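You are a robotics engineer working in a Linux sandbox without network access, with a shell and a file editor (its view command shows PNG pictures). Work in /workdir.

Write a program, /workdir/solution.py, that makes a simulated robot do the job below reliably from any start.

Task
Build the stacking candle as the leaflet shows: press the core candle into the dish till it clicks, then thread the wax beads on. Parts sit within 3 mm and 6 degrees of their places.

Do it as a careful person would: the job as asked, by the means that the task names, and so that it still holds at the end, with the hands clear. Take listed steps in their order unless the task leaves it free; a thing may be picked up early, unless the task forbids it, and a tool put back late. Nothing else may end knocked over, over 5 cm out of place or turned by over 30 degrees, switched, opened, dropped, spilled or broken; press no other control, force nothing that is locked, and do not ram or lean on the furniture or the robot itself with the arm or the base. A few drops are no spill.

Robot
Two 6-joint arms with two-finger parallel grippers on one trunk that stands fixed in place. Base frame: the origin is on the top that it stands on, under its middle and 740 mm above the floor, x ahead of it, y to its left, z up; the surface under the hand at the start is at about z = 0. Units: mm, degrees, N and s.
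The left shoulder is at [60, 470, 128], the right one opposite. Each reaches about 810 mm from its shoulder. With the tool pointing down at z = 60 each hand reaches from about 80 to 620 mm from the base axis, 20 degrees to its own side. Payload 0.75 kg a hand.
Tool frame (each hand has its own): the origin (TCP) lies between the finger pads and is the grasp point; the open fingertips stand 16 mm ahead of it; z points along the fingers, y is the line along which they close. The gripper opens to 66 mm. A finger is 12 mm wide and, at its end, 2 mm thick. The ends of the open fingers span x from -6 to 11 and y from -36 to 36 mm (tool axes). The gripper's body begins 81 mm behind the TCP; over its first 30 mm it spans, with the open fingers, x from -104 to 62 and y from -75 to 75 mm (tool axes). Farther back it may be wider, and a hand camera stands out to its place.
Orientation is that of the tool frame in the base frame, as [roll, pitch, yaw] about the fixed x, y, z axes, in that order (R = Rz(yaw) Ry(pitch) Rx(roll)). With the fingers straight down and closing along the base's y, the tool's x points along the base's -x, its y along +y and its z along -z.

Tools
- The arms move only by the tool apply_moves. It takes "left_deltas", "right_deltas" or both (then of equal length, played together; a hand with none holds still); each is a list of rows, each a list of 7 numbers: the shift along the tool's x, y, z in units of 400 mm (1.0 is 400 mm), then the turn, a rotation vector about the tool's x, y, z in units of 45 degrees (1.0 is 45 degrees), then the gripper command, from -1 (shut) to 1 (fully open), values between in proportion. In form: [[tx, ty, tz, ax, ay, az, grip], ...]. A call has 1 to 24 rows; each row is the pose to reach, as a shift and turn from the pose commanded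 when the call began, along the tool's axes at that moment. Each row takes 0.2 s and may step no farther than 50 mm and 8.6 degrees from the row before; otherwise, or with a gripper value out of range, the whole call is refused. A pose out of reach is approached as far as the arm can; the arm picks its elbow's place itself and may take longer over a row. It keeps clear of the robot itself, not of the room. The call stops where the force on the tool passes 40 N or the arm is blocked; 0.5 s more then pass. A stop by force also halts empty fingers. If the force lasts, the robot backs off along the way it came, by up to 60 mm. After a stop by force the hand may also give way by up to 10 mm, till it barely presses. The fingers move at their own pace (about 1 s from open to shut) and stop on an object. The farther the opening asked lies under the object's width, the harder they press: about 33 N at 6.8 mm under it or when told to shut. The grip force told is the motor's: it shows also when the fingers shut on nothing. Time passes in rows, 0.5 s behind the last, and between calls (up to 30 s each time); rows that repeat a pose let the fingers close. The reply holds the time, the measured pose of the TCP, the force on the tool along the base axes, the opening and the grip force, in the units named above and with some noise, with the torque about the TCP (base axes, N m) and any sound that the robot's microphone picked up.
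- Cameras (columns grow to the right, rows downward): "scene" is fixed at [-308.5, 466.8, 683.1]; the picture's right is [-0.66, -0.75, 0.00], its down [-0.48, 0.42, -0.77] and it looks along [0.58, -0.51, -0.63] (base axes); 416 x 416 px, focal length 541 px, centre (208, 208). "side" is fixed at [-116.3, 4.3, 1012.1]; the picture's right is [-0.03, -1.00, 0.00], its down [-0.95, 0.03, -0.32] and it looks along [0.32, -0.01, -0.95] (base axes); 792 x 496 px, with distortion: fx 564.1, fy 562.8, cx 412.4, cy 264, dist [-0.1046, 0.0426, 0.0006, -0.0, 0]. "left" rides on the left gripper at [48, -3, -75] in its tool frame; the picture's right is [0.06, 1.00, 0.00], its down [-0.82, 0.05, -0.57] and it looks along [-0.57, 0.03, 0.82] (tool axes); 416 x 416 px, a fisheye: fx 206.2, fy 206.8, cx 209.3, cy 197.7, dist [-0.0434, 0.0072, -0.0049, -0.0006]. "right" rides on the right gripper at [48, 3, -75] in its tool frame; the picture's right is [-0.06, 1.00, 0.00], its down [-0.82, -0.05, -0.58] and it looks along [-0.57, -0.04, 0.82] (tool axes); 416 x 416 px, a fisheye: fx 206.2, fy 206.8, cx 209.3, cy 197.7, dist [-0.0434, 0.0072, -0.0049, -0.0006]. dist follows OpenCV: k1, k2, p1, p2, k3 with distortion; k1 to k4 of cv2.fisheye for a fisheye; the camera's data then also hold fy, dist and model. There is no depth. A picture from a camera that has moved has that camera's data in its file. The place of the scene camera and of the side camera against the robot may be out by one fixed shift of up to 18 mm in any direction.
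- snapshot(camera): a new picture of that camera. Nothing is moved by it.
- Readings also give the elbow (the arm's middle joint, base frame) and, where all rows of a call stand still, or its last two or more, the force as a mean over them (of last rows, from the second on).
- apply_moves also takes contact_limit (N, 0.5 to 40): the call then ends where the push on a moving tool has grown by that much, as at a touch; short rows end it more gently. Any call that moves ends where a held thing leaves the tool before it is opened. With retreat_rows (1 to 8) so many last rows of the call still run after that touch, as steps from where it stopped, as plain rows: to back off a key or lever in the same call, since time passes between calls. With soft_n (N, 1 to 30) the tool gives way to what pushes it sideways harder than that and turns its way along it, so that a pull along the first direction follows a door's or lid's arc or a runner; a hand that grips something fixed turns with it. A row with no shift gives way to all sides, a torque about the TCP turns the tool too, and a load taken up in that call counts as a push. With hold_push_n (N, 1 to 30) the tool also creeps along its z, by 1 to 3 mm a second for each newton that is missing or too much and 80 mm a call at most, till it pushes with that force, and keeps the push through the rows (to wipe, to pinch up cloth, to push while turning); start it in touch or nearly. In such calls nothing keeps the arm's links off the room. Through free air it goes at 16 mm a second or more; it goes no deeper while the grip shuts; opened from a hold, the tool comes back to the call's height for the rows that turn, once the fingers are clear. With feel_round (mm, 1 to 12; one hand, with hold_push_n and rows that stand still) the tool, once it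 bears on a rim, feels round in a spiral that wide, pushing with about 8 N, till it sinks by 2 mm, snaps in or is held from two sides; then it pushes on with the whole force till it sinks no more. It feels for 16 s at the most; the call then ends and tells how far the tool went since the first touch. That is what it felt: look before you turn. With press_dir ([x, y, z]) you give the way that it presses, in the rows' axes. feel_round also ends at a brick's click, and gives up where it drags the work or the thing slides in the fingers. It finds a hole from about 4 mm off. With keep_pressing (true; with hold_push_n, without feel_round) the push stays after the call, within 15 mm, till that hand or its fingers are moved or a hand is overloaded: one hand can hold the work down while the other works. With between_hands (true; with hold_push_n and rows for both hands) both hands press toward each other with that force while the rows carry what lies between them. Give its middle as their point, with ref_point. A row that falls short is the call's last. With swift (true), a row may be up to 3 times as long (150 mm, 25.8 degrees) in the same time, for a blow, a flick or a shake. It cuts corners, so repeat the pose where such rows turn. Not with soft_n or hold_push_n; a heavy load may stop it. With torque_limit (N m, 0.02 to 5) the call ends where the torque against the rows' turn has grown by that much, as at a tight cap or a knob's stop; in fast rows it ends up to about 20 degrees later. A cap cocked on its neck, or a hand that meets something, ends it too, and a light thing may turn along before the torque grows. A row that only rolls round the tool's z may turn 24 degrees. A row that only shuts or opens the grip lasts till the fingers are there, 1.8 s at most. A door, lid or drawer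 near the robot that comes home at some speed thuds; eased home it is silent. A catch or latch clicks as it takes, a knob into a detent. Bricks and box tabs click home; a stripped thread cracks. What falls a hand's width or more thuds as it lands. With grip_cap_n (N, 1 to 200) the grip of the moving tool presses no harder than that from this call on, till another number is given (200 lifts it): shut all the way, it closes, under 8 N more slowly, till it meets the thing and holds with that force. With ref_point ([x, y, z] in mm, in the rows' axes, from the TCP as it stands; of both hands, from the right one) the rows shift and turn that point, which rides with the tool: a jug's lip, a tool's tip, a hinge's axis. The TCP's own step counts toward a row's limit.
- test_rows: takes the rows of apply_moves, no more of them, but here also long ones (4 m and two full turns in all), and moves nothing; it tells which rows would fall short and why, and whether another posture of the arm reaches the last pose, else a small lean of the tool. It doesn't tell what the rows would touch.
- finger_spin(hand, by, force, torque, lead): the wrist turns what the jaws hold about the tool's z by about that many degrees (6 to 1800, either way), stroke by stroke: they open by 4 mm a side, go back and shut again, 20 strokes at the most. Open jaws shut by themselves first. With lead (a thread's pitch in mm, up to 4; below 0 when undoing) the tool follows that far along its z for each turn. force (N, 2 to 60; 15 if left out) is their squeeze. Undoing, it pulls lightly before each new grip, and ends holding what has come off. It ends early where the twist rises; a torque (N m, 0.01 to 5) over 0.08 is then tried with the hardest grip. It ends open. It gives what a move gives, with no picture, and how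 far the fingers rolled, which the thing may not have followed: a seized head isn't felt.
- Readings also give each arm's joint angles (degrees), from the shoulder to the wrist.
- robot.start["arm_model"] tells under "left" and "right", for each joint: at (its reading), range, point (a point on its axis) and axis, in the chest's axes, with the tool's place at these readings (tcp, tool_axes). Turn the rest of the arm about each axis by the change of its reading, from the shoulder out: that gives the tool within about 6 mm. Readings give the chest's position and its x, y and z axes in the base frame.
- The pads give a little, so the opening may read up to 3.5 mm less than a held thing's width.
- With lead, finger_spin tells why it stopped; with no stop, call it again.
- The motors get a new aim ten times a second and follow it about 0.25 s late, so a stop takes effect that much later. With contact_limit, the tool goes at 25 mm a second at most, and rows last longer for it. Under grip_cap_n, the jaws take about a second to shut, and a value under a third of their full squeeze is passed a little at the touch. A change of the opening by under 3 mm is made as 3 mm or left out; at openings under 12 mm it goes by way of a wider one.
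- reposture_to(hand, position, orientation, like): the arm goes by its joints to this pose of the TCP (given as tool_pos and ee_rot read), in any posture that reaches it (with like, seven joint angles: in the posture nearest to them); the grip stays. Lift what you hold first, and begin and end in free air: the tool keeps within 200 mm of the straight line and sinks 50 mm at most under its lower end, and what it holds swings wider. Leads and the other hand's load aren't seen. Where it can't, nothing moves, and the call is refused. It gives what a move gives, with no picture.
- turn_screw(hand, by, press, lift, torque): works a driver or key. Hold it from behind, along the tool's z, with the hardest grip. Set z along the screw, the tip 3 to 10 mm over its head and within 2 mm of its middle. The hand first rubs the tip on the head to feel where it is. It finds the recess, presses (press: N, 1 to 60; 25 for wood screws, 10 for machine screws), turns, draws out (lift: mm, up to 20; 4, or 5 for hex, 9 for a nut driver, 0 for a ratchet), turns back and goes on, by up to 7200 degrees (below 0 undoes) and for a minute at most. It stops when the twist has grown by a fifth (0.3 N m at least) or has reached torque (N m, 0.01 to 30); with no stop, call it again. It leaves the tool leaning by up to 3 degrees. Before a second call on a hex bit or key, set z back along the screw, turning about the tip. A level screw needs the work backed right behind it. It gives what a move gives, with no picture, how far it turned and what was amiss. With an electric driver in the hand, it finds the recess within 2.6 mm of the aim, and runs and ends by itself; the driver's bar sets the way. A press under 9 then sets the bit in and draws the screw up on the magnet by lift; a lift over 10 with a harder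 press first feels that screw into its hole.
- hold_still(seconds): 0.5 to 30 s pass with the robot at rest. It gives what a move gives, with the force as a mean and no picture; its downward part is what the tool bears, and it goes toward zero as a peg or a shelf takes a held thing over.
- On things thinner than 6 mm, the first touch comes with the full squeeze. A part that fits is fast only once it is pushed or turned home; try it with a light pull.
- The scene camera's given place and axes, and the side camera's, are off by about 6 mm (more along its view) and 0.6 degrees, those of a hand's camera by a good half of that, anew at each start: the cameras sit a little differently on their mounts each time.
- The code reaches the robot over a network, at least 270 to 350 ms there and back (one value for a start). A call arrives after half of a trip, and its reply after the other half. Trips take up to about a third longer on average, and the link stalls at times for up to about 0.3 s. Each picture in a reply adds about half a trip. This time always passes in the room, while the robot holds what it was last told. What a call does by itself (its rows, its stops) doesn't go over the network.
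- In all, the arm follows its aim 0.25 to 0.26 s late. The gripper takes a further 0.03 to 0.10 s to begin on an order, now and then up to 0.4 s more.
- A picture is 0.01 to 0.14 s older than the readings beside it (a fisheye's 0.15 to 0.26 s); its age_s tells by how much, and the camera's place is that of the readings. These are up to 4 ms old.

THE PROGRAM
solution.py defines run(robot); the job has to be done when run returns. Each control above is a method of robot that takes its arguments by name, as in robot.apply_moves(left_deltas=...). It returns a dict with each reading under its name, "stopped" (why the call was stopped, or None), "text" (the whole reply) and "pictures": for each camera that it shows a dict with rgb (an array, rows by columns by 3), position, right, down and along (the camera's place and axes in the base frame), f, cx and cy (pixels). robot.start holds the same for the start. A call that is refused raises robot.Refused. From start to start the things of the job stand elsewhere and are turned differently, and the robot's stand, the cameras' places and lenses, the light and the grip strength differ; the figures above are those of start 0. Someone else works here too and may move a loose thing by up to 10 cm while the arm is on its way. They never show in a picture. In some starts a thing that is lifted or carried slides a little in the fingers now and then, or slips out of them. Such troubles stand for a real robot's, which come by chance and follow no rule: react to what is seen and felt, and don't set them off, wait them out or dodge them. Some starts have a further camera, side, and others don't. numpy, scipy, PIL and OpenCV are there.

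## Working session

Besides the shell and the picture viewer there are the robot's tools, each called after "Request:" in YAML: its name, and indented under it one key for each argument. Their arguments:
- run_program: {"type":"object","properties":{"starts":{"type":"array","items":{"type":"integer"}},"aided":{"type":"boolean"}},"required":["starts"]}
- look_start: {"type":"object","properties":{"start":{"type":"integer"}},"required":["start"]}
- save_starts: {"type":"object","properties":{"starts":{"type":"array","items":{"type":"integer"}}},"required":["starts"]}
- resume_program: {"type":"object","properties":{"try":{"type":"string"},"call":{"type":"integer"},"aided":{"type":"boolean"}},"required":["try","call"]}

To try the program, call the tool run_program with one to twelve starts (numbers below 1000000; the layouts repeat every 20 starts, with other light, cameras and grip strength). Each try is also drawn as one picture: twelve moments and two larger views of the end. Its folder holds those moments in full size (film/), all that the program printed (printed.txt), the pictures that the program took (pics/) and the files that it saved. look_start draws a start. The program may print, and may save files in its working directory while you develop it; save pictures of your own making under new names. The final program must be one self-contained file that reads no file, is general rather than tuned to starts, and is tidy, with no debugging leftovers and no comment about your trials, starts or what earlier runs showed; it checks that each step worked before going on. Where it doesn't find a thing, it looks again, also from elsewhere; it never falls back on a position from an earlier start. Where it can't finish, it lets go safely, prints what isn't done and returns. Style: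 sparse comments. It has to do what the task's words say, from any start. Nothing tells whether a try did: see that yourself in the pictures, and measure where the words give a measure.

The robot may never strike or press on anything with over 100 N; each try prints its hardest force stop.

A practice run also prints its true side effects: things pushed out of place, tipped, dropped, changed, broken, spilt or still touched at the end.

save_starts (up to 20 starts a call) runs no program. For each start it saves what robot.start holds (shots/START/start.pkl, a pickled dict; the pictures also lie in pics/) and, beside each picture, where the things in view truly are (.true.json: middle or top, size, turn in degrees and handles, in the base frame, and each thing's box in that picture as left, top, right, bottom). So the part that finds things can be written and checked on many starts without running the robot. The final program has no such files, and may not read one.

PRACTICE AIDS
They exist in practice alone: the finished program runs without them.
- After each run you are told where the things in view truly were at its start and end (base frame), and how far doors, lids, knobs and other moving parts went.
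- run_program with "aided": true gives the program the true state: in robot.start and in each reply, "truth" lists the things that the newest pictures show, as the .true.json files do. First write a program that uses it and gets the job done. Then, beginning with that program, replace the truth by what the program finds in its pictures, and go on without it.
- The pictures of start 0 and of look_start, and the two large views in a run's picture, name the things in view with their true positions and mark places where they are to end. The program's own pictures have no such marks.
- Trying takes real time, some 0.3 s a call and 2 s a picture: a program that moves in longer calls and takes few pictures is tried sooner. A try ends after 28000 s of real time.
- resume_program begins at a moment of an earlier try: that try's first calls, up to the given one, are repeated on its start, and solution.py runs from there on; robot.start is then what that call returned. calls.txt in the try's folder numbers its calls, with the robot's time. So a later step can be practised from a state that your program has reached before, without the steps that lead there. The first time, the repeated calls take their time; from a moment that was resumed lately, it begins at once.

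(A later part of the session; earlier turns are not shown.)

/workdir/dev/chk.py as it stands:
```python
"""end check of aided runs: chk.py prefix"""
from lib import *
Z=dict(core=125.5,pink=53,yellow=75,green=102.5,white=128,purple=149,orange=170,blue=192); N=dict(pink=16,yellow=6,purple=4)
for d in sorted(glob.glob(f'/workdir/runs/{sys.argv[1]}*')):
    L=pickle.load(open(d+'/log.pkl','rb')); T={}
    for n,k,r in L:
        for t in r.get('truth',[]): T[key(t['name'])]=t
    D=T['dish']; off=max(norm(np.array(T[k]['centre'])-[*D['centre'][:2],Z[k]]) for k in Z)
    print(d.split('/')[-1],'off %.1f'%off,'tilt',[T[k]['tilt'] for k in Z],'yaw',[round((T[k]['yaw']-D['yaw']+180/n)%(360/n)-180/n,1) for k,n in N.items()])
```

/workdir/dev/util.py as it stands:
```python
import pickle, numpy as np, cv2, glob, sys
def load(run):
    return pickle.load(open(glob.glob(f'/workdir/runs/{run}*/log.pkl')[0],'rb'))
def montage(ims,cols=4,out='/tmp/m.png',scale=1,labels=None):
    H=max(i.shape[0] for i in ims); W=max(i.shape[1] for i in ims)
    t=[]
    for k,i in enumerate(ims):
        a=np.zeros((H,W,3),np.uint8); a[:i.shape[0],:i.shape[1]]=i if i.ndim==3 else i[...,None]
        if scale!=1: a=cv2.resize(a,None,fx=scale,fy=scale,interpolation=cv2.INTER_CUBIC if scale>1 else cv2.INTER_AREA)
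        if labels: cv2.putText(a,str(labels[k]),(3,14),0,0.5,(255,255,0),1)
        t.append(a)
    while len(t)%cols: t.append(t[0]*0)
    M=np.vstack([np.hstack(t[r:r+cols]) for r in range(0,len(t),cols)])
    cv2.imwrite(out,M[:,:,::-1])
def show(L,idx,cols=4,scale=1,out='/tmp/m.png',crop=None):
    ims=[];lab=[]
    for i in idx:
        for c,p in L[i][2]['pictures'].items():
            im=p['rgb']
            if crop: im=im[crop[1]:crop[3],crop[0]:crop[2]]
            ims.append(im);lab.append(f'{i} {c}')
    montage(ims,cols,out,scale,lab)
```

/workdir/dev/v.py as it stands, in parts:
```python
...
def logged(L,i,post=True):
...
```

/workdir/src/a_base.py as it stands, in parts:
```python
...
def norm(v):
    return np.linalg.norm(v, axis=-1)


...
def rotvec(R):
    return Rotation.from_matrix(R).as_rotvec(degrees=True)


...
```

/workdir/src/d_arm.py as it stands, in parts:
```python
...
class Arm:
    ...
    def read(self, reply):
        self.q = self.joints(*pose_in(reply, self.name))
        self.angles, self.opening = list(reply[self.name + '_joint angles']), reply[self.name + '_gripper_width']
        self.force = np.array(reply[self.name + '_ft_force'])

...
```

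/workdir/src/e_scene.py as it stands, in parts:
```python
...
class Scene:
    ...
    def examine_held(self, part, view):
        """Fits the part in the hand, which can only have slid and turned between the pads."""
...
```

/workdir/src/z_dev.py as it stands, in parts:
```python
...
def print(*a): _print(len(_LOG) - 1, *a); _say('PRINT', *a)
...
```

```bash
cd /workdir/dev; python chk.py 026; cat tr.sh; ./tr.sh 026_start240 190 262
```

```text
026_start240 off 1.4 tilt [0, 0, 0, 0, 0, 0, 0, 0] yaw [8.0, 0.0, 1.0]
026_start243 off 1.4 tilt [0, 0, 0, 0, 0, 0, 0, 0] yaw [0.0, 2.0, 1.0]
026_start245 off 1.4 tilt [0, 0, 0, 0, 0, 0, 0, 0] yaw [-2.5, 0.0, 0.0]
026_start246 off 1.4 tilt [0, 0, 0, 0, 0, 0, 0, 0] yaw [-1.0, 1.0, 0.0]
026_start248 off 1.4 tilt [0, 0, 0, 0, 0, 0, 0, 0] yaw [0.5, -2.0, 0.0]
026_start249 off 1.4 tilt [0, 0, 0, 0, 0, 0, 0, 0] yaw [-0.5, -4.0, 0.0]
026_start251 off 1.4 tilt [0, 0, 0, 0, 0, 0, 0, 0] yaw [0.5, -1.0, 0.0]
026_start254 off 1.5 tilt [0, 0, 0, 0, 0, 0, 0, 0] yaw [0.5, 0.0, 0.0]
#!/bin/sh
# tr.sh RUN from to [pattern]
awk -v a=$2 -v b=$3 '$1+0>=a && $1+0<=b' /workdir/runs/$1/trace.txt | grep -E "${4:-.}" | tr -s ' ' | cut -c1-170
 193 look l ok [ 213.8 -172.2 64.2] az -99 t 55 shift [ 0. -0. -0.1]
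 193 update purple True err [-3.2 -0.7 -0.1] tilt 0/0 true [ 207. -237. 13.]
 193 plan purple left [ 7.6 0. 12.4] tilt 55
 194 reach [ 207.8 -216.4 38.9] off [-0.9 0. -1.3] 0.4 F [-4.5 11.6 1.6]
 195 look l ok [ 207. -216.6 37.6] az -103 t 55 shift [ 0.1 -0.1 -0. ]
 195 examine purple 0.74 err [-3.1 -1. -0.1] tilt 0/0 true [ 207. -237. 13.]
 196 reach [ 203.8 -234.2 26.2] off [-0.2 0.3 -1. ] 0.2 F [-4.3 12.3 2.2]
 197 look l ok [ 203.5 -233.8 25.2] az -102 t 55 shift [ 0. 0. -0.]
 197 examine purple 0.95 err [-2.8 -0.5 -0. ] tilt 0/0 true [ 207. -237. 13.]
 198 grip 0 34.80
 199 MOVED purple [206.0, -237.0, 13.0] [204.0, -236.0, 26.0] 1
 199 reach [ 203.2 -234.2 53.3] off [ -1.4 0.6 -14.7] 1.2 F [ 1.3 -1.8 -5.5]
 200 reach [ 203.2 -234.2 85.3] off [ -2. 0.1 -10.5] 0.8 F [ 1.5 -5.7 -2.6]
 201 look l ok [ 201.3 -233.8 74.6] az -103 t 55 shift [-0.1 0.1 -0.2]
 201 held purple 0.86 [ 7.1 -0.1 11. ] lean 1.5 err [-2.6 -0.5 -0.6] tilt 2/1 true [ 204. -236. 63.]
 201 route l 2 [-80.4 9.2 86.2 57.6 73.9 -85.7]
 205 look l ok [289.7 48.9 276.2] az -8 t 56 shift [ 0.3 -0.3 -0.1]
 205 held purple 0.94 [ 7.3 -0.1 11. ] lean 0.5 err [-0.3 -0.7 0. ] tilt 0/1 true [295. 51. 264.]
 205 dish True 0.68 32.61 [297.3 47.1 41.1] err [ 1.4 -0.6 0.1] tilt 0/0 true [296. 50. 26.] miss [ -2.8 0.9 209.9]
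 208 reach [292.3 47.9 267.3] off [0.7 0.1 0.4] 0.5 F [ 1.9 -8. 1.9]
 209 look l ok [292.9 48.4 267.8] az -8 t 56 shift [ 0.1 -0.1 0.1]
 209 held purple 0.86 [11.8 -0.2 15.1] lean 22.9 err [ 0.8 -0.5 -5.3] tilt 23/1 true [298. 50. 255.]
 209 dish True 0.64 33.17 [296. 47.3 41. ] err [ 0.1 -0.4 0. ] tilt 0/0 true [296. 50. 26.] miss [ -2.3 0.5 196.7]
 210 reach [283.6 49.2 269.5] off [-0.3 -0.6 0.5] 0.2 F [ 1.1 -1. 3.3]
 211 look l NOLOC [283.3 48.7 270. ] az -8 t 79 shift [ 0.1 -0.1 0.1]
 211 held purple 0.94 [11.5 -0.2 15.8] lean 0.4 err [ 3.5 -1.1 -4.4] tilt 0/24 true [293. 50. 260.]
 211 dish True 0.60 24.58 [292.8 47.6 40.8] err [-3.1 -0.1 -0.2] tilt 0/0 true [296. 50. 26.] miss [ 3.7 -1. 201.8]
 212 reach [279.7 49.6 269.6] off [-0.1 1. -0.6] 0.5 F [ 1.9 -7.5 -1.1]
 213 look l NOLOC [279.6 50.5 269. ] az -8 t 78 shift [ 0.1 -0.1 0.1]
 213 held purple 0.94 [11.5 0. 15.7] lean 0.5 err [ 3.6 -1.1 -6.5] tilt 1/23 true [289. 52. 261.]
 213 dish True 0.51 23.13 [293.4 47.4 41. ] err [-2.5 -0.3 -0. ] tilt 0/0 true [296. 50. 26.] miss [ -0.9 1.2 200.5]
 214 reach [280.4 49.1 255. ] off [-1. -1.5 1. ] 0.3 F [-0.1 -1.7 2.3]
 215 reach [280.4 49.1 240.4] off [ 0.1 -0.2 0.8] 0.3 F [-0.6 -1.9 2.7]
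 216 reach [280.4 49.1 225.9] off [1.4 0.6 6.6] 0.6 F [-0.4 0.3 6.9]
 217 reach [280.4 49.1 211.3] off [ 1.6 0.6 20.6] 2.5 F [-0.6 0.8 15.7]
 220 reach [280.4 49.1 269.6] off [-0.7 1. 0.9] 0.3 F [ 0.5 5.4 -1.3]
 221 look l NOLOC [279.7 50.2 270.5] az -7 t 78 shift [ 0.1 -0.1 0.1]
 221 held purple 0.93 [10.8 -0. 14.4] lean 1.1 err [ 2.5 -0.1 -4.1] tilt 1/21 true [289. 51. 261.]
 221 dish True 0.62 25.88 [292.2 47.6 40.9] err [-3.7 -0.1 -0.1] tilt 0/0 true [296. 50. 26.] miss [ -0.5 1.1 203. ]
 222 reach [280.7 49.3 254.3] off [ 0.9 0.3 -0.3] 0.2 F [-0.5 -1.1 2.1]
 223 reach [280.7 49.3 239.7] off [1.1 1.4 0.6] 0.3 F [-1.1 -1.9 3.2]
 224 reach [280.7 49.3 225.1] off [2.1 0.9 4.8] 0.7 F [2.5 0.5 4.9]
 225 reach [280.7 49.3 210.6] off [ 2.3 0.9 18.8] 2.6 F [ 0.8 -1.1 16.2]
 228 reach [280.7 49.3 268.9] off [-0.5 -0.8 -0.5] 0.3 F [-0.5 4.6 -0.6]
 229 look l NOLOC [280.2 48.4 268.4] az -8 t 77 shift [ 0.1 -0.1 0.1]
 229 held purple 0.96 [10.3 0.1 13.9] lean 0.3 err [ 2.4 -0.9 -3.8] tilt 0/18 true [289. 50. 259.]
 229 dish True 0.56 25.84 [292.1 47.5 41. ] err [-3.8 -0.2 -0. ] tilt 0/0 true [296. 50. 26.] miss [ -0.7 -0.6 201.2]
 230 reach [281.1 49.1 253.8] off [-1. -1.2 -1.8] 0.4 F [-0.5 -2.6 2.2]
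 231 reach [281.1 49.1 239.2] off [ 0.8 0.6 -0.7] 0.3 F [-1.1 -1.6 2.9]
 232 reach [281.1 49.1 224.6] off [2. 0.2 3.3] 0.6 F [ 3.4 -1.9 4.9]
 233 reach [281.1 49.1 210.1] off [ 2.5 -0.2 16.2] 2.3 F [ 1.9 -1.3 16.5]
 233 PRINT Mishap: the purple square bead does not go onto the core.
 234 OUT OF REACH
 234 grip 58.00 57.80
 235 reach [210.9 59.2 241.5] off [-1.4 3.4 -3.9] 3.1 F [ 0.1 -5.8 -2. ]
 236 look l NOLOC [209.5 62.7 237.6] az -8 t 81 shift [ 0.1 -0.1 0.1]
 236 dish True 0.47 32.27 [291.8 47.2 41.1] err [-4.1 -0.6 0.1] tilt 0/0 true [296. 50. 26.]
 236 seat purple True 0.70 50.93 [295. 51. 149.]
 236 plan orange left [ 5.1 0. 11.4] tilt 40
 236 route l 2 [ -74.8 11.5 112.8 36.2 81.6 -134.2]
 239 look l ok [250.9 201.8 80.1] az 41 t 39 shift [ 0.2 0.5 -0.3]
 239 update orange True err [ 0.7 -0.2 -0. ] tilt 0/0 true [280. 248. 19.]
 239 plan orange left [ 5.1 0. 11.4] tilt 40
 240 reach [244.9 209. 88.4] off [ 4. -8.8 -5.7] 4.5 F [ 2. -2.3 -3.7]
 241 look l ok [249.1 199.9 82.8] az 40 t 39 shift [ 0.2 0.1 -0.1]
 241 examine orange 0.85 err [ 0.8 -0.5 -0. ] tilt 0/0 true [280. 248. 19.]
 242 reach [269.1 232.8 47.8] off [ 8.6 -10.6 -5.2] 3.9 F [ 0. -1.8 3.1]
 243 look l ok [277.2 222.4 42.6] az 40 t 39 shift [-0.2 0.3 -0. ]
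 243 examine orange 0.83 err [ 0.3 -0.4 -0. ] tilt 0/0 true [280. 248. 19.]
 244 STOP stopped in row 6 (left hand): the force on the tool passed its limit at 52 N (the readings are from after the stop); the commanded pose is now the measured one
 244 PRINT Mishap: the left arm was stopped: stopped in row 6 (left hand): the force on the tool passed its limit at 52 N (the readings are from after the stop); the comm
 244 plan orange left [ 5.1 0. 11.4] tilt 40
 245 route l 1 [ -79.9 -3.1 132.2 47.1 65.1 -121.2]
 247 look l ok [234. 230.6 94.6] az 14 t 40 shift [ 0.7 0.1 -0.1]
 247 update orange True err [ 1.4 0.8 -0. ] tilt 0/0 true [281. 247. 19.]
 247 plan orange left [ 5.1 0. 11.4] tilt 40
 248 reach [266.2 241. 47.9] off [ 1.3 -1.5 4.6] 0.5 F [-0.3 -2.8 2.9]
 249 look l ok [266.6 239.4 52.2] az 14 t 40 shift [-0. 0.1 -0.2]
 249 examine orange 0.83 err [ 0.3 0.5 -0.2] tilt 0/0 true [281. 247. 19.]
 251 reach [278.7 244.4 30.8] off [0.6 0.1 1. ] 0.4 F [ 0.6 -1.3 2.8]
 252 look l ok [279.2 244.6 31.7] az 15 t 40 shift [-0. 0.2 -0.2]
 252 examine orange 0.81 err [ 0.5 1. -0.3] tilt 0/0 true [281. 247. 19.]
 253 grip 0 40.60
 254 reach [278.8 244.8 59. ] off [-0.8 -2. 1.9] 0.8 F [-0.6 0.5 -4.9]
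 255 reach [278.8 244.8 91. ] off [-1.3 0.1 2. ] 0.8 F [ 0.8 0.8 -5.3]
 256 look l ok [277.5 245.1 93. ] az 13 t 39 shift [-0.1 0.1 -0. ]
 256 held orange 0.86 [ 5. 0. 12.5] lean 0.6 err [ 1.7 1.2 -0.8] tilt 1/1 true [279. 247. 81.]
 256 route l 2 [-74.6 8.7 79.5 36.5 74.1 -65.9]
 259 look l ok [287.3 48.8 270.7] az -15 t 39 shift [-0. -0.2 -0.5]
 259 held orange 0.83 [ 5. 0. 13.3] lean 1.0 err [ 0.6 -0.2 -0.8] tilt 1/1 true [291. 50. 258.]
 259 dish True 0.74 48.36 [295.3 47.1 41.1] err [-0.6 -0.6 0.1] tilt 0/0 true [296. 50. 26.] miss [ -3.9 0.4 208.1]
 260 reach [290.8 48.4 263.5] off [-1.1 -0.4 0. ] 0.2 F [-0.3 -1.8 3.5]
 261 look l ok [289.9 48.2 263.9] az -15 t 40 shift [ 0.1 -0. -0.1]
 261 held orange 0.84 [ 5.1 -0.1 13.3] lean 0.3 err [ 0.4 -0.9 -0.6] tilt 0/1 true [294. 50. 251.]
 261 dish True 0.69 46.33 [294.8 47.2 41.1] err [-1.1 -0.5 0.1] tilt 0/0 true [296. 50. 26.] miss [ -0.6 -0.3 201.3]
 262 reach [290.3 48.5 248.4] off [ 1.2 1.2 -1.4] 0.4 F [ 0. -3.3 3.3]
```

```bash
cd /workdir/dev; cat v.py; grep -E "^ *(23[0-6]) " ../runs/026_start240/calls.txt | cut -c1-250; python - <<'E'
from lib import *
L=pickle.load(open('/workdir/runs/026_start240/log.pkl','rb'))
for i in list(range(205,245)):
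    n,k,r=L[i]
    T=[t for t in r.get('truth',[]) if 'purple' in t['name']]
    print(i,n,r.get('left_joint angles'),r.get('left_tool_pos'),r.get('left_gripper_width'),[(t['centre'],t['tilt'],t['yaw']) for t in T], [x for x in r.keys() if x not in L[206][2] and x not in ('view','truth')])
print(L[211][2]['truth'][0])
E
```

```text
"""python v.py RUN i j k ... : draws logged views with the parts' estimates"""
from lib import *
def logged(L,i,post=True):
    r=L[i][2]; d=r['view']; pic=list(r['pictures'].values())[0]
    v=View(pic,d['p'],d['R'],d['mount'],d['opening']); v.balance(d['gain']); S=Scene(); S.board=Board(0,0,0); S.board.p,S.board.R=d['board']; S.core.sunk=d['sunk']; v.board=S.board
    for t in [S.dish,S.core,S.holder]+S.beads:
        if t.name in d['parts']: t.p,t.R=d['parts'][t.name]
    S.dish.mounted=([S.core]+S.beads)[:d['stack']]; load=None
    if d['load']:
        load=[t for t in [S.core]+S.beads if t.name==d['load']][0]; load.p,load.R=v.p+v.R@d['held'][0],v.R@d['held'][1]
    v.d=d; return v,S,load
if __name__=='__main__':
    L=load(sys.argv[1]); ims=[]; idx=[a for a in sys.argv[2:] if a.isdigit()]; sc=1 if 's' in sys.argv else 2
    for i in idx:
        v,S,ld=logged(L,int(i))
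        ims.append(draw(v,[] if 'raw' in sys.argv else [t for t in S.things() if t is not S.holder]+[S.board],sc))
    montage(ims,min(len(ims),4//sc),labels=idx)
230 492.0 s apply_moves
231 494.1 s apply_moves
232 496.1 s apply_moves
233 498.4 s apply_moves
234 500.5 s apply_moves
235 503.6 s apply_moves
236 503.9 s snapshot
205 snapshot None None None [([295.0, 51.0, 264.0], 1, 84.0)] ['taken']
206 apply_moves [80.1, 9.3, 0.0, 87.5, -57.8, 72.7, 87.0] [296.4, 52.5, 270.8] 34.8 [([297.0, 51.0, 255.0], 1, 84.0)] []
207 apply_moves [80.1, 9.8, 0.0, 87.1, -57.8, 72.7, 87.0] [297.4, 50.3, 270.0] 34.8 [([298.0, 49.0, 254.0], 1, 84.0)] []
208 apply_moves [80.1, 9.5, 0.0, 87.4, -58.0, 72.7, 87.3] [297.6, 52.0, 271.2] 34.8 [([298.0, 50.0, 255.0], 1, 84.0)] []
209 snapshot None None None [([298.0, 50.0, 255.0], 1, 84.0)] ['taken']
210 apply_moves [85.6, 10.9, 0.0, 99.3, -85.1, 76.0, 109.1] [286.0, 50.1, 275.8] 34.8 [([293.0, 50.0, 260.0], 24, 83.0)] []
211 snapshot None None None [([293.0, 50.0, 260.0], 24, 83.0)] ['taken']
212 apply_moves [86.1, 10.6, 0.0, 99.5, -84.2, 76.5, 109.4] [282.4, 52.0, 274.8] 34.8 [([289.0, 52.0, 259.0], 23, 84.0)] []
213 snapshot None None None [([289.0, 52.0, 261.0], 23, 84.0)] ['taken']
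214 apply_moves [86.1, 11.9, 0.0, 100.3, -84.9, 76.3, 111.4] [282.2, 48.8, 261.9] 34.8 [([289.0, 49.0, 246.0], 23, 84.0)] []
215 apply_moves [85.9, 12.7, 0.0, 102.2, -85.6, 75.6, 114.0] [283.3, 49.8, 247.2] 34.8 [([290.0, 50.0, 231.0], 23, 83.0)] []
216 apply_moves [85.8, 13.5, 0.0, 103.2, -86.6, 75.6, 116.2] [284.5, 50.4, 238.5] 34.8 [([291.0, 51.0, 223.0], 23, 84.0)] []
217 apply_moves [85.9, 13.8, 0.0, 104.0, -88.4, 76.0, 118.8] [284.5, 50.2, 238.1] 34.8 [([292.0, 51.0, 222.0], 23, 83.0)] []
218 apply_moves [86.0, 10.7, 0.0, 99.3, -84.1, 76.2, 108.7] [283.1, 50.6, 273.8] 34.8 [([289.0, 50.0, 259.0], 21, 83.0)] []
219 apply_moves [86.0, 10.4, 0.0, 99.1, -84.0, 76.3, 108.5] [282.9, 51.3, 277.1] 34.8 [([289.0, 51.0, 262.0], 21, 83.0)] []
220 apply_moves [86.1, 10.7, 0.0, 99.0, -83.9, 76.8, 108.3] [282.5, 51.7, 276.3] 34.8 [([289.0, 51.0, 261.0], 21, 84.0)] []
221 snapshot None None None [([289.0, 51.0, 261.0], 21, 84.0)] ['taken']
222 apply_moves [85.7, 11.5, 0.0, 100.6, -83.9, 75.5, 110.9] [284.5, 50.8, 259.8] 34.8 [([291.0, 51.0, 244.0], 20, 83.0)] []
223 apply_moves [85.7, 12.4, 0.0, 102.1, -84.6, 75.3, 113.4] [284.7, 51.6, 246.3] 34.8 [([291.0, 52.0, 231.0], 20, 84.0)] []
224 apply_moves [85.5, 13.2, 0.0, 103.2, -85.5, 74.8, 116.0] [285.6, 50.9, 236.0] 34.8 [([292.0, 51.0, 220.0], 20, 83.0)] []
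225 apply_moves [85.6, 13.5, 0.0, 103.9, -87.1, 74.9, 118.7] [285.7, 50.7, 235.5] 34.8 [([292.0, 51.0, 220.0], 20, 83.0)] []
226 apply_moves [85.8, 10.2, 0.0, 99.2, -82.8, 75.7, 108.2] [283.3, 52.1, 274.3] 34.8 [([289.0, 52.0, 259.0], 18, 83.0)] []
227 apply_moves [85.8, 10.2, 0.0, 98.8, -82.8, 75.7, 107.7] [283.1, 51.3, 276.2] 34.8 [([289.0, 51.0, 261.0], 18, 83.0)] []
228 apply_moves [85.8, 10.6, 0.0, 98.7, -82.8, 75.8, 107.9] [283.2, 50.0, 274.1] 34.8 [([289.0, 50.0, 259.0], 18, 83.0)] []
229 snapshot None None None [([289.0, 50.0, 259.0], 18, 83.0)] ['taken']
230 apply_moves [85.8, 11.7, 0.0, 100.1, -83.1, 75.4, 110.5] [283.0, 49.2, 257.8] 34.8 [([289.0, 49.0, 242.0], 17, 83.0)] []
231 apply_moves [85.6, 12.6, 0.0, 101.6, -83.7, 75.1, 113.2] [284.8, 50.7, 244.4] 34.8 [([291.0, 51.0, 229.0], 17, 84.0)] []
232 apply_moves [85.5, 13.5, 0.0, 103.0, -85.3, 74.8, 116.0] [285.9, 50.0, 234.0] 34.8 [([292.0, 50.0, 218.0], 18, 83.0)] []
233 apply_moves [85.5, 13.8, 0.0, 103.7, -86.6, 74.8, 118.7] [286.3, 49.5, 232.4] 34.8 [([293.0, 50.0, 217.0], 17, 83.0)] []
234 apply_moves [85.5, 13.9, 0.0, 103.7, -86.7, 74.8, 118.9] [286.3, 49.5, 232.3] 57.8 [([295.0, 51.0, 149.0], 0, 84.0)] ['left_mean force', 'left hand out of reach, approached as far as the arm can', 'right_mean force']
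235 apply_moves [96.6, 11.3, 0.0, 106.7, -84.1, 85.3, 122.9] [211.9, 63.0, 244.1] 57.8 [([295.0, 51.0, 149.0], 0, 84.0)] []
236 snapshot None None None [([295.0, 51.0, 149.0], 0, 84.0)] ['taken']
237 apply_moves [90.0, 7.6, 0.0, 109.1, -76.5, 95.1, 130.6] [253.5, 139.8, 248.8] 63.8 [([295.0, 51.0, 149.0], 0, 84.0)] []
238 apply_moves [74.7, 12.1, 0.0, 113.3, -37.4, 78.3, 137.7] [256.2, 203.9, 84.9] 63.8 [([295.0, 51.0, 149.0], 0, 84.0)] []
239 snapshot None None None [([295.0, 51.0, 149.0], 0, 84.0)] ['taken']
240 apply_moves [74.8, 11.4, 0.0, 113.4, -36.9, 77.9, 137.5] [254.3, 202.5, 87.5] 63.8 [([295.0, 51.0, 149.0], 0, 84.0)] []
241 snapshot None None None [([295.0, 51.0, 149.0], 0, 84.0)] ['taken']
242 apply_moves [69.8, 14.8, 0.0, 118.6, -41.6, 69.4, 139.3] [282.7, 224.5, 47.3] 63.8 [([295.0, 51.0, 149.0], 0, 84.0)] []
243 snapshot None None None [([295.0, 51.0, 149.0], 0, 84.0)] ['taken']
244 apply_moves [69.7, 14.2, 0.0, 119.3, -42.0, 68.3, 139.1] [283.5, 224.7, 46.6] 64.1 [([295.0, 51.0, 149.0], 0, 84.0)] ['text', 'stops so far', 'stopped in row 6 (left hand)']
{'name': 'candle dish', 'centre': [296.0, 50.0, 26.0], 'size': [132.0, 132.0, 30.0], 'yaw': -97.0, 'tilt': 0, 'foot_top_z': [11.0, 41.0]}
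```

```bash
cd /workdir/dev; python v.py 026_start240 201 205 209 211; cat util.py
```

```text
import pickle, numpy as np, cv2, glob, sys
def load(run):
    return pickle.load(open(glob.glob(f'/workdir/runs/{run}*/log.pkl')[0],'rb'))
def montage(ims,cols=4,out='/tmp/m.png',scale=1,labels=None):
    H=max(i.shape[0] for i in ims); W=max(i.shape[1] for i in ims)
    t=[]
    for k,i in enumerate(ims):
        a=np.zeros((H,W,3),np.uint8); a[:i.shape[0],:i.shape[1]]=i if i.ndim==3 else i[...,None]
        if scale!=1: a=cv2.resize(a,None,fx=scale,fy=scale,interpolation=cv2.INTER_CUBIC if scale>1 else cv2.INTER_AREA)
        if labels: cv2.putText(a,str(labels[k]),(3,14),0,0.5,(255,255,0),1)
        t.append(a)
    while len(t)%cols: t.append(t[0]*0)
    M=np.vstack([np.hstack(t[r:r+cols]) for r in range(0,len(t),cols)])
    cv2.imwrite(out,M[:,:,::-1])
def show(L,idx,cols=4,scale=1,out='/tmp/m.png',crop=None):
    ims=[];lab=[]
    for i in idx:
        for c,p in L[i][2]['pictures'].items():
            im=p['rgb']
            if crop: im=im[crop[1]:crop[3],crop[0]:crop[2]]
            ims.append(im);lab.append(f'{i} {c}')
    montage(ims,cols,out,scale,lab)
```

View /tmp/m.png

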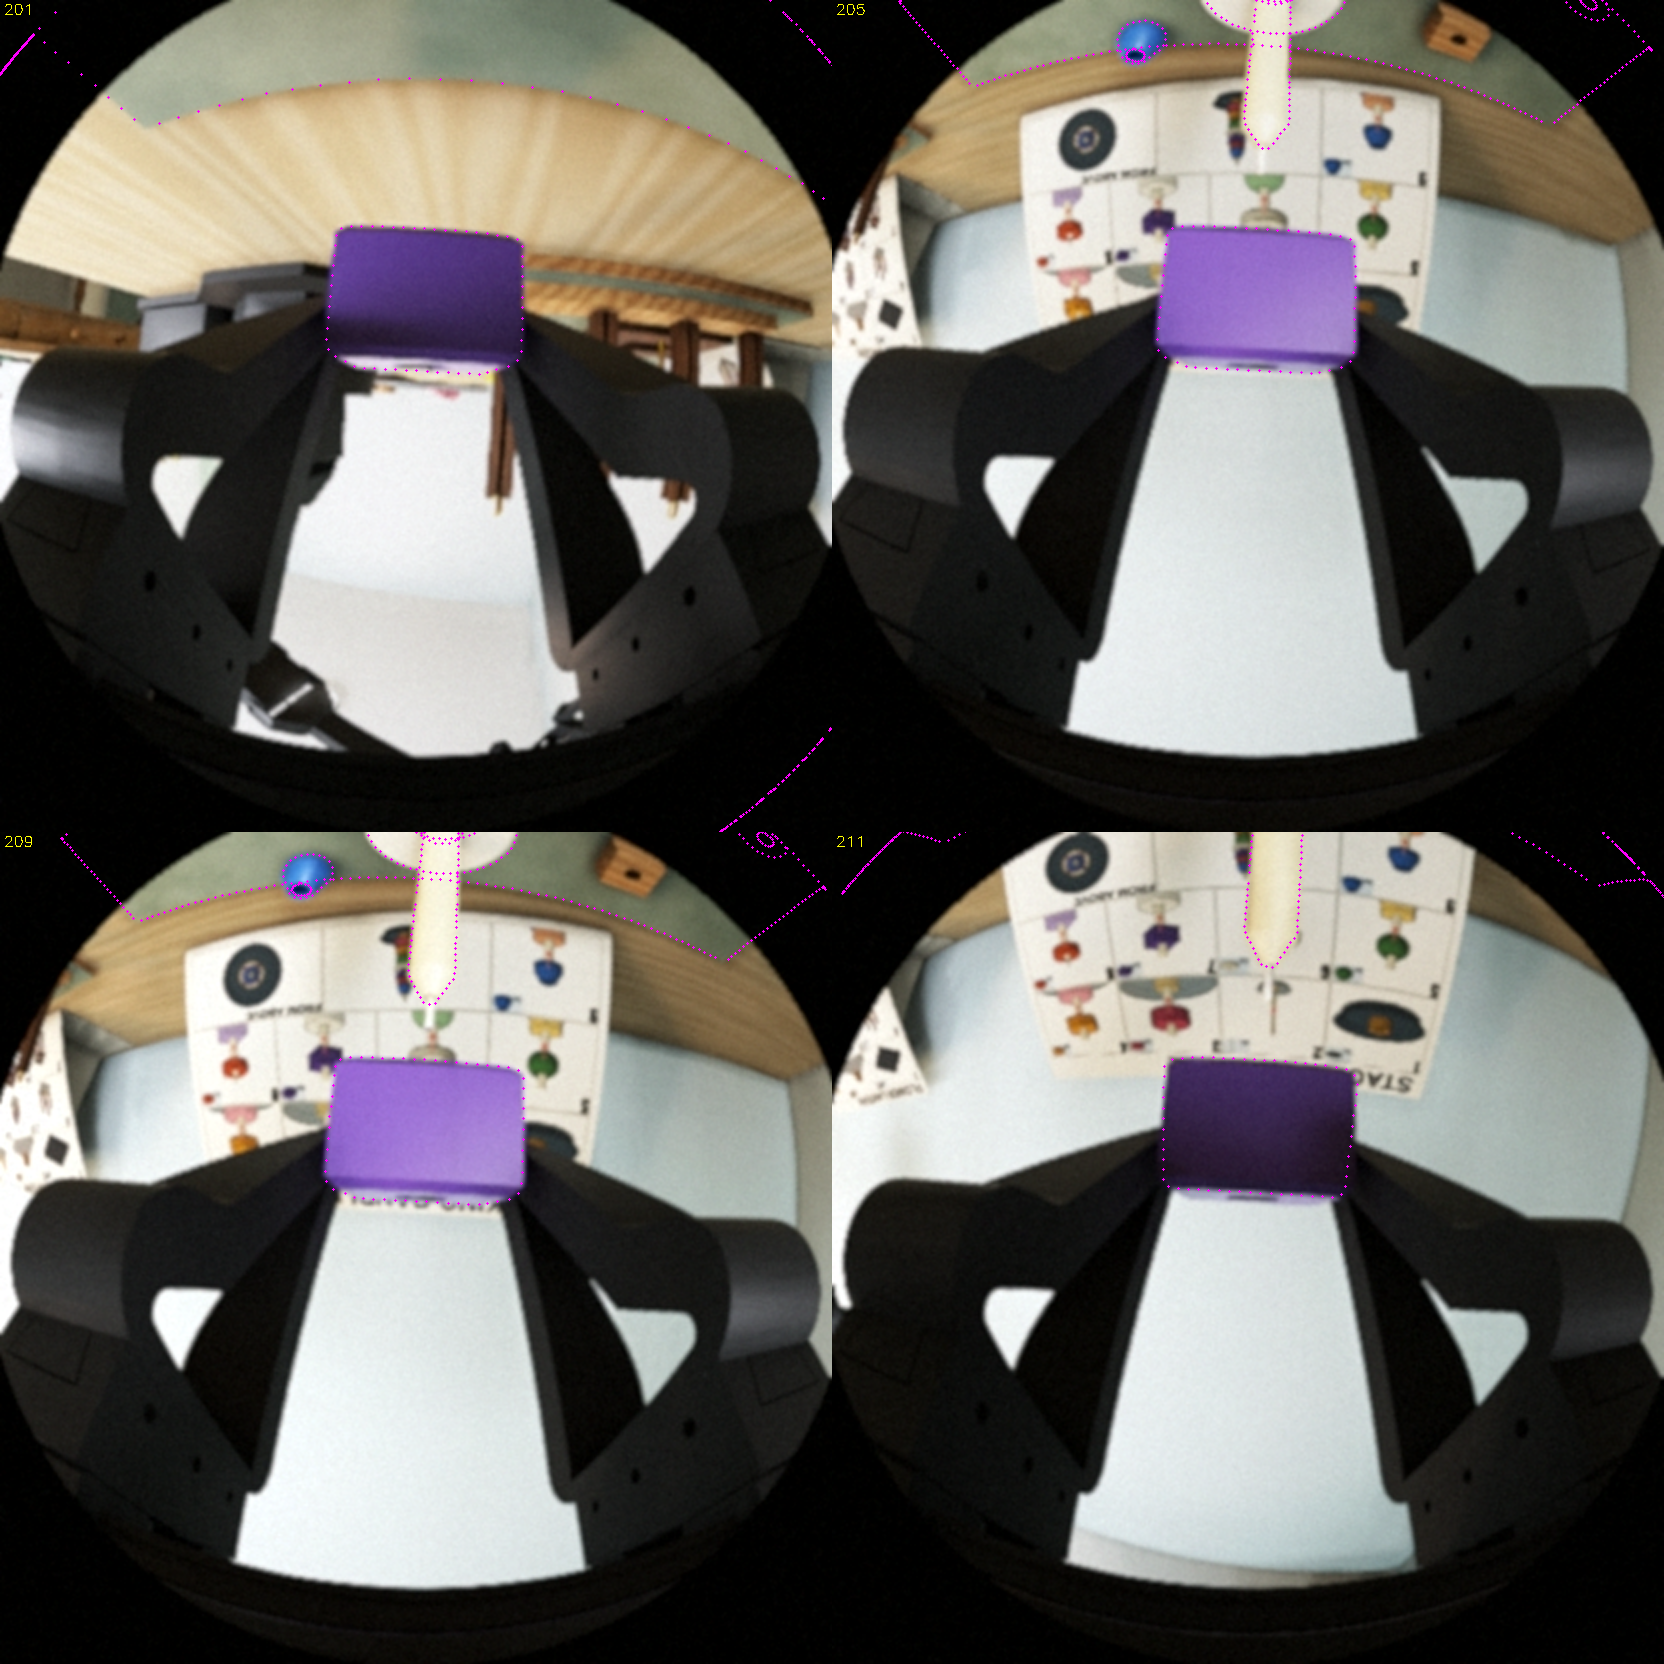

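```bash
cd /workdir/dev; cat > t38.py <<'E'
"""in-hand estimates against the truth over all aided runs"""
import re,glob,sys,numpy as np
for d in sorted(glob.glob('/workdir/runs/0*')):
    try: lines=open(d+'/trace.txt').read().split('\n')
    except: continue
    if int(d.split('/')[-1][:3])<13: continue
    prev=None
    for l in lines:
        if 'grip 0' in l: prev=None
        m=re.match(r'\s*(\d+)\s+held (\S+)\s+.*?([\d.]+) \[(.*?)\] lean ([\d.]+) err \[(.*?)\] tilt (\d+)/(\d+)',l)
        if not m: continue
        i,n,sh,pos,lean,err,te,tt=m.groups(); pos=np.array(pos.split(),float); err=np.array(err.split(),float); te,tt=int(te),int(tt)
        tt=min(tt,180-tt); te=min(te,180-te)
        jump=prev is not None and np.linalg.norm(pos-prev[0])>3
        if (abs(te-tt)>5 or jump or (prev and abs(tt-prev[1])>6 )) : print(d.split('/')[-1],i,n,sh,pos,'' if prev is None else np.round(pos-prev[0],1),'err',err,'tilt',te,tt, '' if prev is None else prev[1])
        prev=pos,tt
E
python t38.py | tr -s ' ' | cut -c1-150
```

```text
017_start0 92 pink 0.86 [3.2 0.1 7.6] [0.1 0.1 0.1] err [-2.8 0.1 -1.1] tilt 1 1 20
017_start0 196 white 0.80 [5.2 0.2 8.4] [ 0.3 0. -0.5] err [0.6 0.5 1.5] tilt 1 1 16
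017_start0 282 orange 0.68 [ 6.7 0.2 14.7] [ 1.6 -0.1 3.4] err [-0.2 -0.5 -0.8] tilt 2 1 0
017_start21 43 core 0.84 [12.5 -0.2 20.6] [-2.1 -0.1 -2.8] err [-1.1 -2.4 4.2] tilt 0 1 0
017_start21 271 orange 0.62 [ 3.1 -0.4 8.9] [-0.1 -0.1 0.2] err [0.6 0.1 0.5] tilt 0 0 32
017_start45 123 yellow 0.62 [2.6 0. 8.6] [ 0.1 0. -0.1] err [-0.6 -0.1 1.3] tilt 1 0 14
017_start45 187 green 0.48 [-0.2 0.3 16.6] err [-2.5 0.7 -0.5] tilt 18 0 
017_start45 192 green 0.56 [-0. 0.1 17.8] [ 0.2 -0.2 1.2] err [-0.5 0.4 -0.9] tilt 4 18 0
017_start45 194 green 0.67 [-0.1 0. 18.2] [-0.1 -0.1 0.4] err [-0.4 0.1 -1.7] tilt 4 15 18
017_start45 196 green 0.69 [-0.1 0.1 18.5] [0. 0.1 0.3] err [-0.6 0.8 -2.1] tilt 4 12 15
017_start45 200 green 0.67 [ 0.1 0.2 18.4] [ 0.2 0.1 -0.1] err [ 0.1 1.1 -1.5] tilt 2 9 12
017_start63 191 yellow 0.82 [ 4.8 -0.3 11.6] [1.1 0.1 2.5] err [-0.3 -0.7 0.4] tilt 0 2 21
017_start63 268 white 0.84 [ 3.6 0.1 10. ] [-0.4 -0.1 0.6] err [-0.4 0.2 0.5] tilt 0 0 17
018_start102 84 pink 0.91 [ 1.4 0. 10.3] [-0.3 0. 0.4] err [ 2.9 -1.9 0.3] tilt 1 1 23
018_start102 186 white 0.83 [2.8 0.1 9. ] [-0.2 -0.2 0.4] err [1.4 0.9 0.2] tilt 1 1 15
018_start106 143 green 0.58 [ 5.4 -0.1 8.4] err [-2.5 0.7 0.1] tilt 12 0 
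018_start106 147 green 0.67 [ 6. -0. 8.9] [0.6 0.1 0.5] err [1. 2.3 0.2] tilt 10 12 0
018_start106 151 green 0.69 [ 6.3 -0. 8.6] [ 0.3 0. -0.3] err [0.7 2.3 0.4] tilt 1 1 12
018_start106 293 purple 0.52 [ 6.7 -1.5 0.3] err [-6.6 7.8 3. ] tilt 15 34 
018_start106 298 purple 0.48 [ 4.7 -1.5 3.3] [-2. 0. 3.] err [ 1.5 -6.6 1.1] tilt 1 19 34
018_start106 302 purple 0.46 [ 3.8 -2.4 3.7] [-0.9 -0.9 0.4] err [ 3.1 -5.5 1.6] tilt 2 18 19
018_start106 306 purple 0.55 [ 4.4 -2.7 2.9] [ 0.6 -0.3 -0.8] err [ 3.4 -6.9 2. ] tilt 0 20 18
018_start106 313 purple 0.51 [ 3.9 -2.7 3.5] [-0.5 0. 0.6] err [ 3.7 -5.8 1.9] tilt 0 19 20
018_start106 320 purple 0.67 [ 1.6 0.5 12.7] [-2.3 3.2 9.2] err [-0.1 3. 1.5] tilt 15 19 19
018_start106 323 purple 0.62 [ 1.6 0.5 12.5] [ 0. 0. -0.2] err [-0.5 1.9 1.2] tilt 1 4 19
018_start107 165 green 0.54 [ 3.3 -0. 8.5] [ 2.1 -0.2 -2.6] err [1.2 1.6 0.4] tilt 1 4 1
018_start108 95 pink 0.76 [ 4.1 -0.1 10.2] [ 0.5 -0.1 -0.7] err [ 2.1 -1.1 0.5] tilt 1 0 16
018_start108 130 yellow 0.85 [4.2 0.2 9.1] [ 0.2 0. -0.1] err [0.8 0.7 0.9] tilt 1 0 14
018_start108 223 purple 0.87 [ 3.9 -0.1 9.4] [-0.1 0. 0.4] err [0.9 0.1 0.3] tilt 1 0 18
018_start109 124 yellow 0.90 [3.7 0.2 8.9] [ 0.1 -0.1 -0.2] err [ 0.4 2.3 -0.2] tilt 1 1 21
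018_start109 233 purple 0.90 [2.8 0.3 8.5] [ 0.1 0. -0.2] err [ 1. -0. 0.8] tilt 0 1 26
018_start109 303 blue 0.80 [1.5 0.1 4.3] [0. 0.2 0. ] err [ 0.5 -0.3 0.4] tilt 1 1 21
018_start110 311 orange 0.59 [ 1.1 0.6 19.2] [-1. 0.1 5.9] err [-0.9 0.4 2.1] tilt 1 5 4
018_start111 122 yellow 0.81 [2.9 0. 9.8] [-0.1 -0.2 0.2] err [0.6 0.9 1.1] tilt 1 0 25
018_start111 220 purple 0.87 [3.2 0.5 8.2] [ 0.1 -0.1 -0.2] err [-1.3 1.1 0.6] tilt 1 1 31
018_start111 251 orange 0.68 [ 5.2 0.2 11.5] [0.7 0. 1. ] err [ 0.9 0.3 -1.3] tilt 6 0 0
018_start112 288 orange 0.82 [ 7.5 0.3 14.7] [2.4 0.1 4. ] err [ 1. 0.2 -0.1] tilt 2 2 1
018_start112 324 blue 0.87 [-1.4 0.5 8.2] [-0.4 0.2 2.9] err [0.4 0.1 1.1] tilt 2 4 34
019_start113 216 purple 0.84 [ 6.8 0. 13.3] [2.4 0. 4. ] err [ 1.5 -1. 0.7] tilt 3 5 0
019_start114 174 white 0.85 [3.3 0.1 8.5] [ 0.3 0. -0.4] err [1.1 1.4 1.3] tilt 0 0 14
019_start115 122 yellow 0.88 [ 5.4 0.3 10.5] [ 2.8 -0.2 2. ] err [0.4 1.3 1. ] tilt 2 3 0
019_start115 161 green 0.71 [ 1.2 0.3 10.9] [-0.3 0.3 0.9] err [-1.7 3.5 0.8] tilt 4 3 18
019_start115 226 purple 0.76 [5.4 0.1 7.8] [ 0. -0.1 0. ] err [-1.4 -0.1 -1. ] tilt 0 5 23
019_start116 186 white 0.78 [ 3.1 0.1 10.3] [ 0.3 -0.2 -0.2] err [ 0.4 2.1 -0.1] tilt 1 1 15
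020_start117 201 core 0.85 [-10.9 0.6 8.5] [-0.1 0. 0. ] err [0.4 0.1 1.5] tilt 0 0 90
020_start118 92 core 0.86 [0.1 0.1 6.9] [ 0.4 -0.1 0.2] err [-0.9 0.2 3. ] tilt 0 0 79
020_start119 87 core 0.84 [-2.6 -0.2 6. ] [ 0.3 -0.2 0.5] err [1.8 1.4 3.5] tilt 0 1 79
021_start120 559 green 0.64 [ 2.3 0.1 11.6] [-0.1 0.3 0.1] err [0.1 0.2 0.8] tilt 0 7 33
021_start123 189 purple 0.98 [ 4. -0.1 9.3] [-0.2 -0.1 0.2] err [0.3 0.3 0.6] tilt 0 1 90
021_start123 307 blue 0.92 [-0.2 0.2 6.1] [ 0. 0.1 -0.4] err [-0.5 0.1 0.8] tilt 1 1 20
021_start125 313 purple 0.90 [ 2.6 0.1 10.1] [-0.5 0.2 0.8] err [-0.6 1.5 0.5] tilt 0 1 12
021_start125 423 blue 0.87 [-1.6 0.1 11.3] [-0.5 0.5 0.3] err [-2.4 0. 0.8] tilt 1 2 23
022_start120 160 pink 0.74 [2.1 0.2 9.6] [-0.1 0.1 0.4] err [-2. -0.2 -0.4] tilt 1 1 18
022_start120 312 green 0.66 [ 2.9 0.4 10.6] [-0.3 0.3 0.6] err [0.8 0.1 0.7] tilt 1 1 45
022_start120 354 white 0.77 [3.5 0.1 9.7] [ 0.2 0.1 -0.5] err [0.3 0.4 1.1] tilt 1 1 16
022_start126 154 pink 0.94 [ 3. -0.4 8.8] [-0.1 0. 0.4] err [ 0.5 -0.1 0.1] tilt 1 0 17
022_start129 158 pink 0.74 [ 5.7 -0.1 11.1] [0.1 0.1 0.4] err [ 1.2 -1.1 0.3] tilt 0 1 17
022_start129 276 green 0.67 [ 1.6 -0.1 11.5] [-0.1 -0.4 0.6] err [ 0.9 -0. 0.6] tilt 2 2 24
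023_start201 277 orange 0.95 [3.9 0.1 8.5] [0. 0.1 0.3] err [ 0.3 1.1 -0.5] tilt 1 1 31
023_start201 305 blue 0.86 [ 3.9 0.5 10.8] [ 2.1 -0.1 4.2] err [0. 1.4 0.9] tilt 1 1 0
023_start203 83 pink 0.72 [3.4 0. 8. ] [ 0. -0.2 0.1] err [ 0.3 -1.1 1.2] tilt 1 0 15
023_start203 114 yellow 0.89 [ 3.9 -0.1 8.5] [ 0.2 0. -0.1] err [ 1.1 -1. 0.1] tilt 0 1 21
023_start203 177 white 0.75 [ 4.7 2.5 17.6] [1.6 1.9 6.6] err [ 2.1 -0.5 -1.9] tilt 7 1 17
023_start203 181 white 0.74 [ 4.1 2.4 18.5] [-0.6 -0.1 0.9] err [ 1.6 -2.7 -2. ] tilt 1 7 1
023_start203 210 purple 0.87 [ 7.4 -0.2 14. ] [2.4 0.1 5. ] err [ 0.5 -0.3 0.9] tilt 3 5 1
023_start203 241 orange 0.82 [ 5.7 0.7 13.6] [ 0.9 -0.1 3.7] err [ 0.1 -0.1 1.1] tilt 2 3 0
023_start205 118 yellow 0.82 [ 4. -0.2 7.9] [ 0. -0.3 -0.2] err [0.4 1. 1.1] tilt 1 1 14
023_start207 97 pink 0.73 [ 5.3 -0.2 8.9] [2.3 0. 1.6] err [ 2.1 -2.9 1.1] tilt 1 2 15
023_start207 170 green 0.73 [ 3.9 -0.2 8.4] [ 2.4 -0.3 -2.8] err [ 4.7 -1.2 -0.1] tilt 2 1 0
023_start217 298 blue 0.80 [1.3 0.4 6.5] [ 0. 0.2 -0.2] err [-0.5 1.2 0.9] tilt 0 2 24
023_start218 97 pink 0.81 [4.2 0.1 8.2] [ 0.6 0. -0.3] err [-3.3 -1.1 0.7] tilt 1 0 20
023_start218 225 purple 0.89 [ 3.4 0.1 10.4] [-0.5 0.2 3.3] err [-0.7 0.4 -0. ] tilt 1 1 29
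023_start219 152 green 0.65 [ 3.1 -0.4 9.8] err [0.3 0.4 0.1] tilt 22 15 
023_start219 156 green 0.68 [3.2 0.2 9.7] [ 0.1 0.6 -0.1] err [3.2 0.5 0.2] tilt 6 7 15
023_start219 197 white 0.76 [4. 0.3 9. ] [-0.1 0. 0.4] err [1.5 0.1 0.8] tilt 1 0 16
023_start219 260 orange 0.86 [2. 0.2 8.8] [-0.5 -0.1 1.2] err [1.9 0.4 0.6] tilt 1 1 24
023_start219 289 blue 0.76 [-0.7 0.4 5.5] [-0.1 0.1 -0.1] err [ 0.6 -0.8 0.4] tilt 1 2 36
024_start222 165 pink 0.80 [ 3.5 -0.4 9.6] [ 0. -0.3 0.1] err [ 1.8 -1.1 0.8] tilt 0 1 23
024_start227 221 pink 0.78 [ 3.6 -0. 9.7] [-0.6 0.1 0.7] err [ 1.2 -1.7 1.3] tilt 2 2 15
026_start240 82 pink 0.83 [ 1.3 -0.2 9.5] [-0.2 0.2 0.7] err [ 0.4 -0.4 -0.5] tilt 0 0 20
026_start240 174 white 0.76 [ 3.6 -0.1 8.7] [ 0.7 -0.1 -0.6] err [-0.6 0.5 0.5] tilt 0 0 16
026_start240 209 purple 0.86 [11.8 -0.2 15.1] [ 4.5 -0.1 4.1] err [ 0.8 -0.5 -5.3] tilt 23 1 1
026_start240 211 purple 0.94 [11.5 -0.2 15.8] [-0.3 0. 0.7] err [ 3.5 -1.1 -4.4] tilt 0 24 1
026_start240 213 purple 0.94 [11.5 0. 15.7] [ 0. 0.2 -0.1] err [ 3.6 -1.1 -6.5] tilt 1 23 24
026_start240 221 purple 0.93 [10.8 -0. 14.4] [-0.7 -0. -1.3] err [ 2.5 -0.1 -4.1] tilt 1 21 23
026_start240 229 purple 0.96 [10.3 0.1 13.9] [-0.5 0.1 -0.5] err [ 2.4 -0.9 -3.8] tilt 0 18 21
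026_start243 83 pink 0.79 [ 3.2 -0.1 8.9] [ 0.1 0.1 -0.2] err [-0.1 -1.5 1.4] tilt 1 0 16
026_start243 123 yellow 0.86 [4.2 0.1 9. ] [ 0.2 0. -0.1] err [ 0.1 -0.7 0.4] tilt 0 0 21
026_start243 194 white 0.94 [ 3.5 0.1 11.6] [ 0.2 -0.1 1.8] err [0.1 0.1 0. ] tilt 2 1 17
026_start245 122 yellow 1.00 [2.7 0.1 8.8] [-0.1 0. 0. ] err [ 0.5 -0.7 -0.4] tilt 0 0 14
026_start246 223 purple 0.98 [ 2.7 -0.1 9.3] [-0.1 0. 0.4] err [-0.2 1.2 0.1] tilt 1 1 36
026_start248 85 pink 0.86 [3. 0.2 8.1] [0.2 0. 0.4] err [ 0.4 -2. 1.9] tilt 1 1 16
026_start248 121 yellow 0.90 [3.9 0.1 6.7] [ 0.1 -0.2 -0.1] err [-0.4 2. 0.8] tilt 1 1 14
026_start248 226 purple 0.88 [ 3. -0.2 9.2] [-0.1 -0.1 0.3] err [1.6 0. 1.6] tilt 1 1 19
026_start249 129 yellow 0.93 [4.2 0.2 7. ] [ 0.2 0. -0.1] err [-1.2 -0.3 0.3] tilt 0 0 22
026_start249 232 purple 0.85 [ 4.8 0.1 10.5] [ 1.6 -0.3 1.8] err [ 1.1 -0.3 0.7] tilt 2 3 26
026_start249 297 blue 0.89 [-0.7 -0.2 6.7] [ 0.1 -0.3 0.2] err [-0.2 0.1 -0.1] tilt 2 2 21
026_start251 136 yellow 0.80 [ 5.5 0. 13.1] [-0.1 -0.3 0.5] err [-0. -0.2 0.5] tilt 2 1 24
026_start251 241 purple 0.91 [ 4.5 -0.2 12.1] [ 0.2 0. -0.2] err [0.2 0.2 0.3] tilt 0 1 31
026_start254 195 white 0.81 [4. 0.3 9.4] [ 0.4 0. -0.5] err [1.8 1.2 1.6] tilt 1 1 14
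```

```bash
cd /workdir/dev; cat > t39.py <<'E'
from v import *
import lib
L=load('026_start240')
_b=lib.best_fit
def bf(t,fits):
    for f in fits: print('   %.2f %.1f %.2f'%f[:3], 'score %.1f'%(f[0]*f[1]*f[2]), V.R.T@(f[3]-V.p), 'turn',V.R.T@rotvec(f[4]@R0.T))
    return _b(t,fits)
lib.best_fit=bf
for i in (201,205,209):
    V,S,ld=logged(L,i); R0=ld.R; print(i); S.examine_held(ld,V)
E
python t39.py
```

```text
201
   0.86 37.7 1.00 score 32.3 [ 7.1  -0.11 10.98] turn [ 0.1   0.92 -0.08]
   0.65 39.5 0.85 score 21.7 [ 5.97 -0.47  7.73] turn [  2.02 -11.1    0.35]
   0.41 24.3 0.80 score 7.9 [ 4.35 -0.12  9.74] turn [ -0.7  -39.93   0.27]
   0.61 37.9 0.80 score 18.6 [ 5.64 -0.18  8.12] turn [  0.19 -13.83  -0.08]
   0.90 41.5 0.80 score 29.9 [10.75  0.14 15.89] turn [-0.29 20.6  -0.22]
   0.91 41.1 0.80 score 30.0 [11.48  0.19 15.92] turn [-0.28 23.59 -0.22]
205
   0.94 41.5 1.00 score 39.1 [ 7.29 -0.11 10.96] turn [-0.14  0.07  0.04]
   0.94 41.4 0.85 score 33.2 [ 7.29 -0.04 10.96] turn [-0.5   0.07 -0.05]
   0.38 22.7 0.80 score 7.0 [ 4.89 -0.35  7.52] turn [  0.2  -34.98   0.12]
   0.94 41.5 0.80 score 31.3 [ 7.27 -0.06 11.  ] turn [-0.34 -0.06 -0.  ]
   0.88 40.3 0.80 score 28.2 [10.2  -0.24 14.66] turn [ 0.03 16.19  0.04]
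   0.89 39.2 0.80 score 27.9 [11.75 -0.15 14.97] turn [-0.03 23.16 -0.14]
209
   0.65 40.3 1.00 score 26.1 [ 6.83 -0.11 10.46] turn [ 0.16 -3.22  0.06]
   0.67 41.2 0.85 score 23.3 [ 6.8  -0.04 10.57] turn [-0.12 -3.31 -0.03]
   0.40 24.2 0.80 score 7.7 [ 4.59 -0.12  9.05] turn [ -0.52 -33.16   0.28]
   0.65 40.3 0.80 score 20.9 [ 6.75 -0.14 10.49] turn [ 0.36 -3.78  0.11]
   0.84 37.9 0.80 score 25.5 [10.81 -0.24 14.95] turn [-0.08 18.6  -0.12]
   0.86 38.0 0.80 score 26.3 [11.75 -0.18 15.09] turn [-0.09 22.92 -0.11]
```

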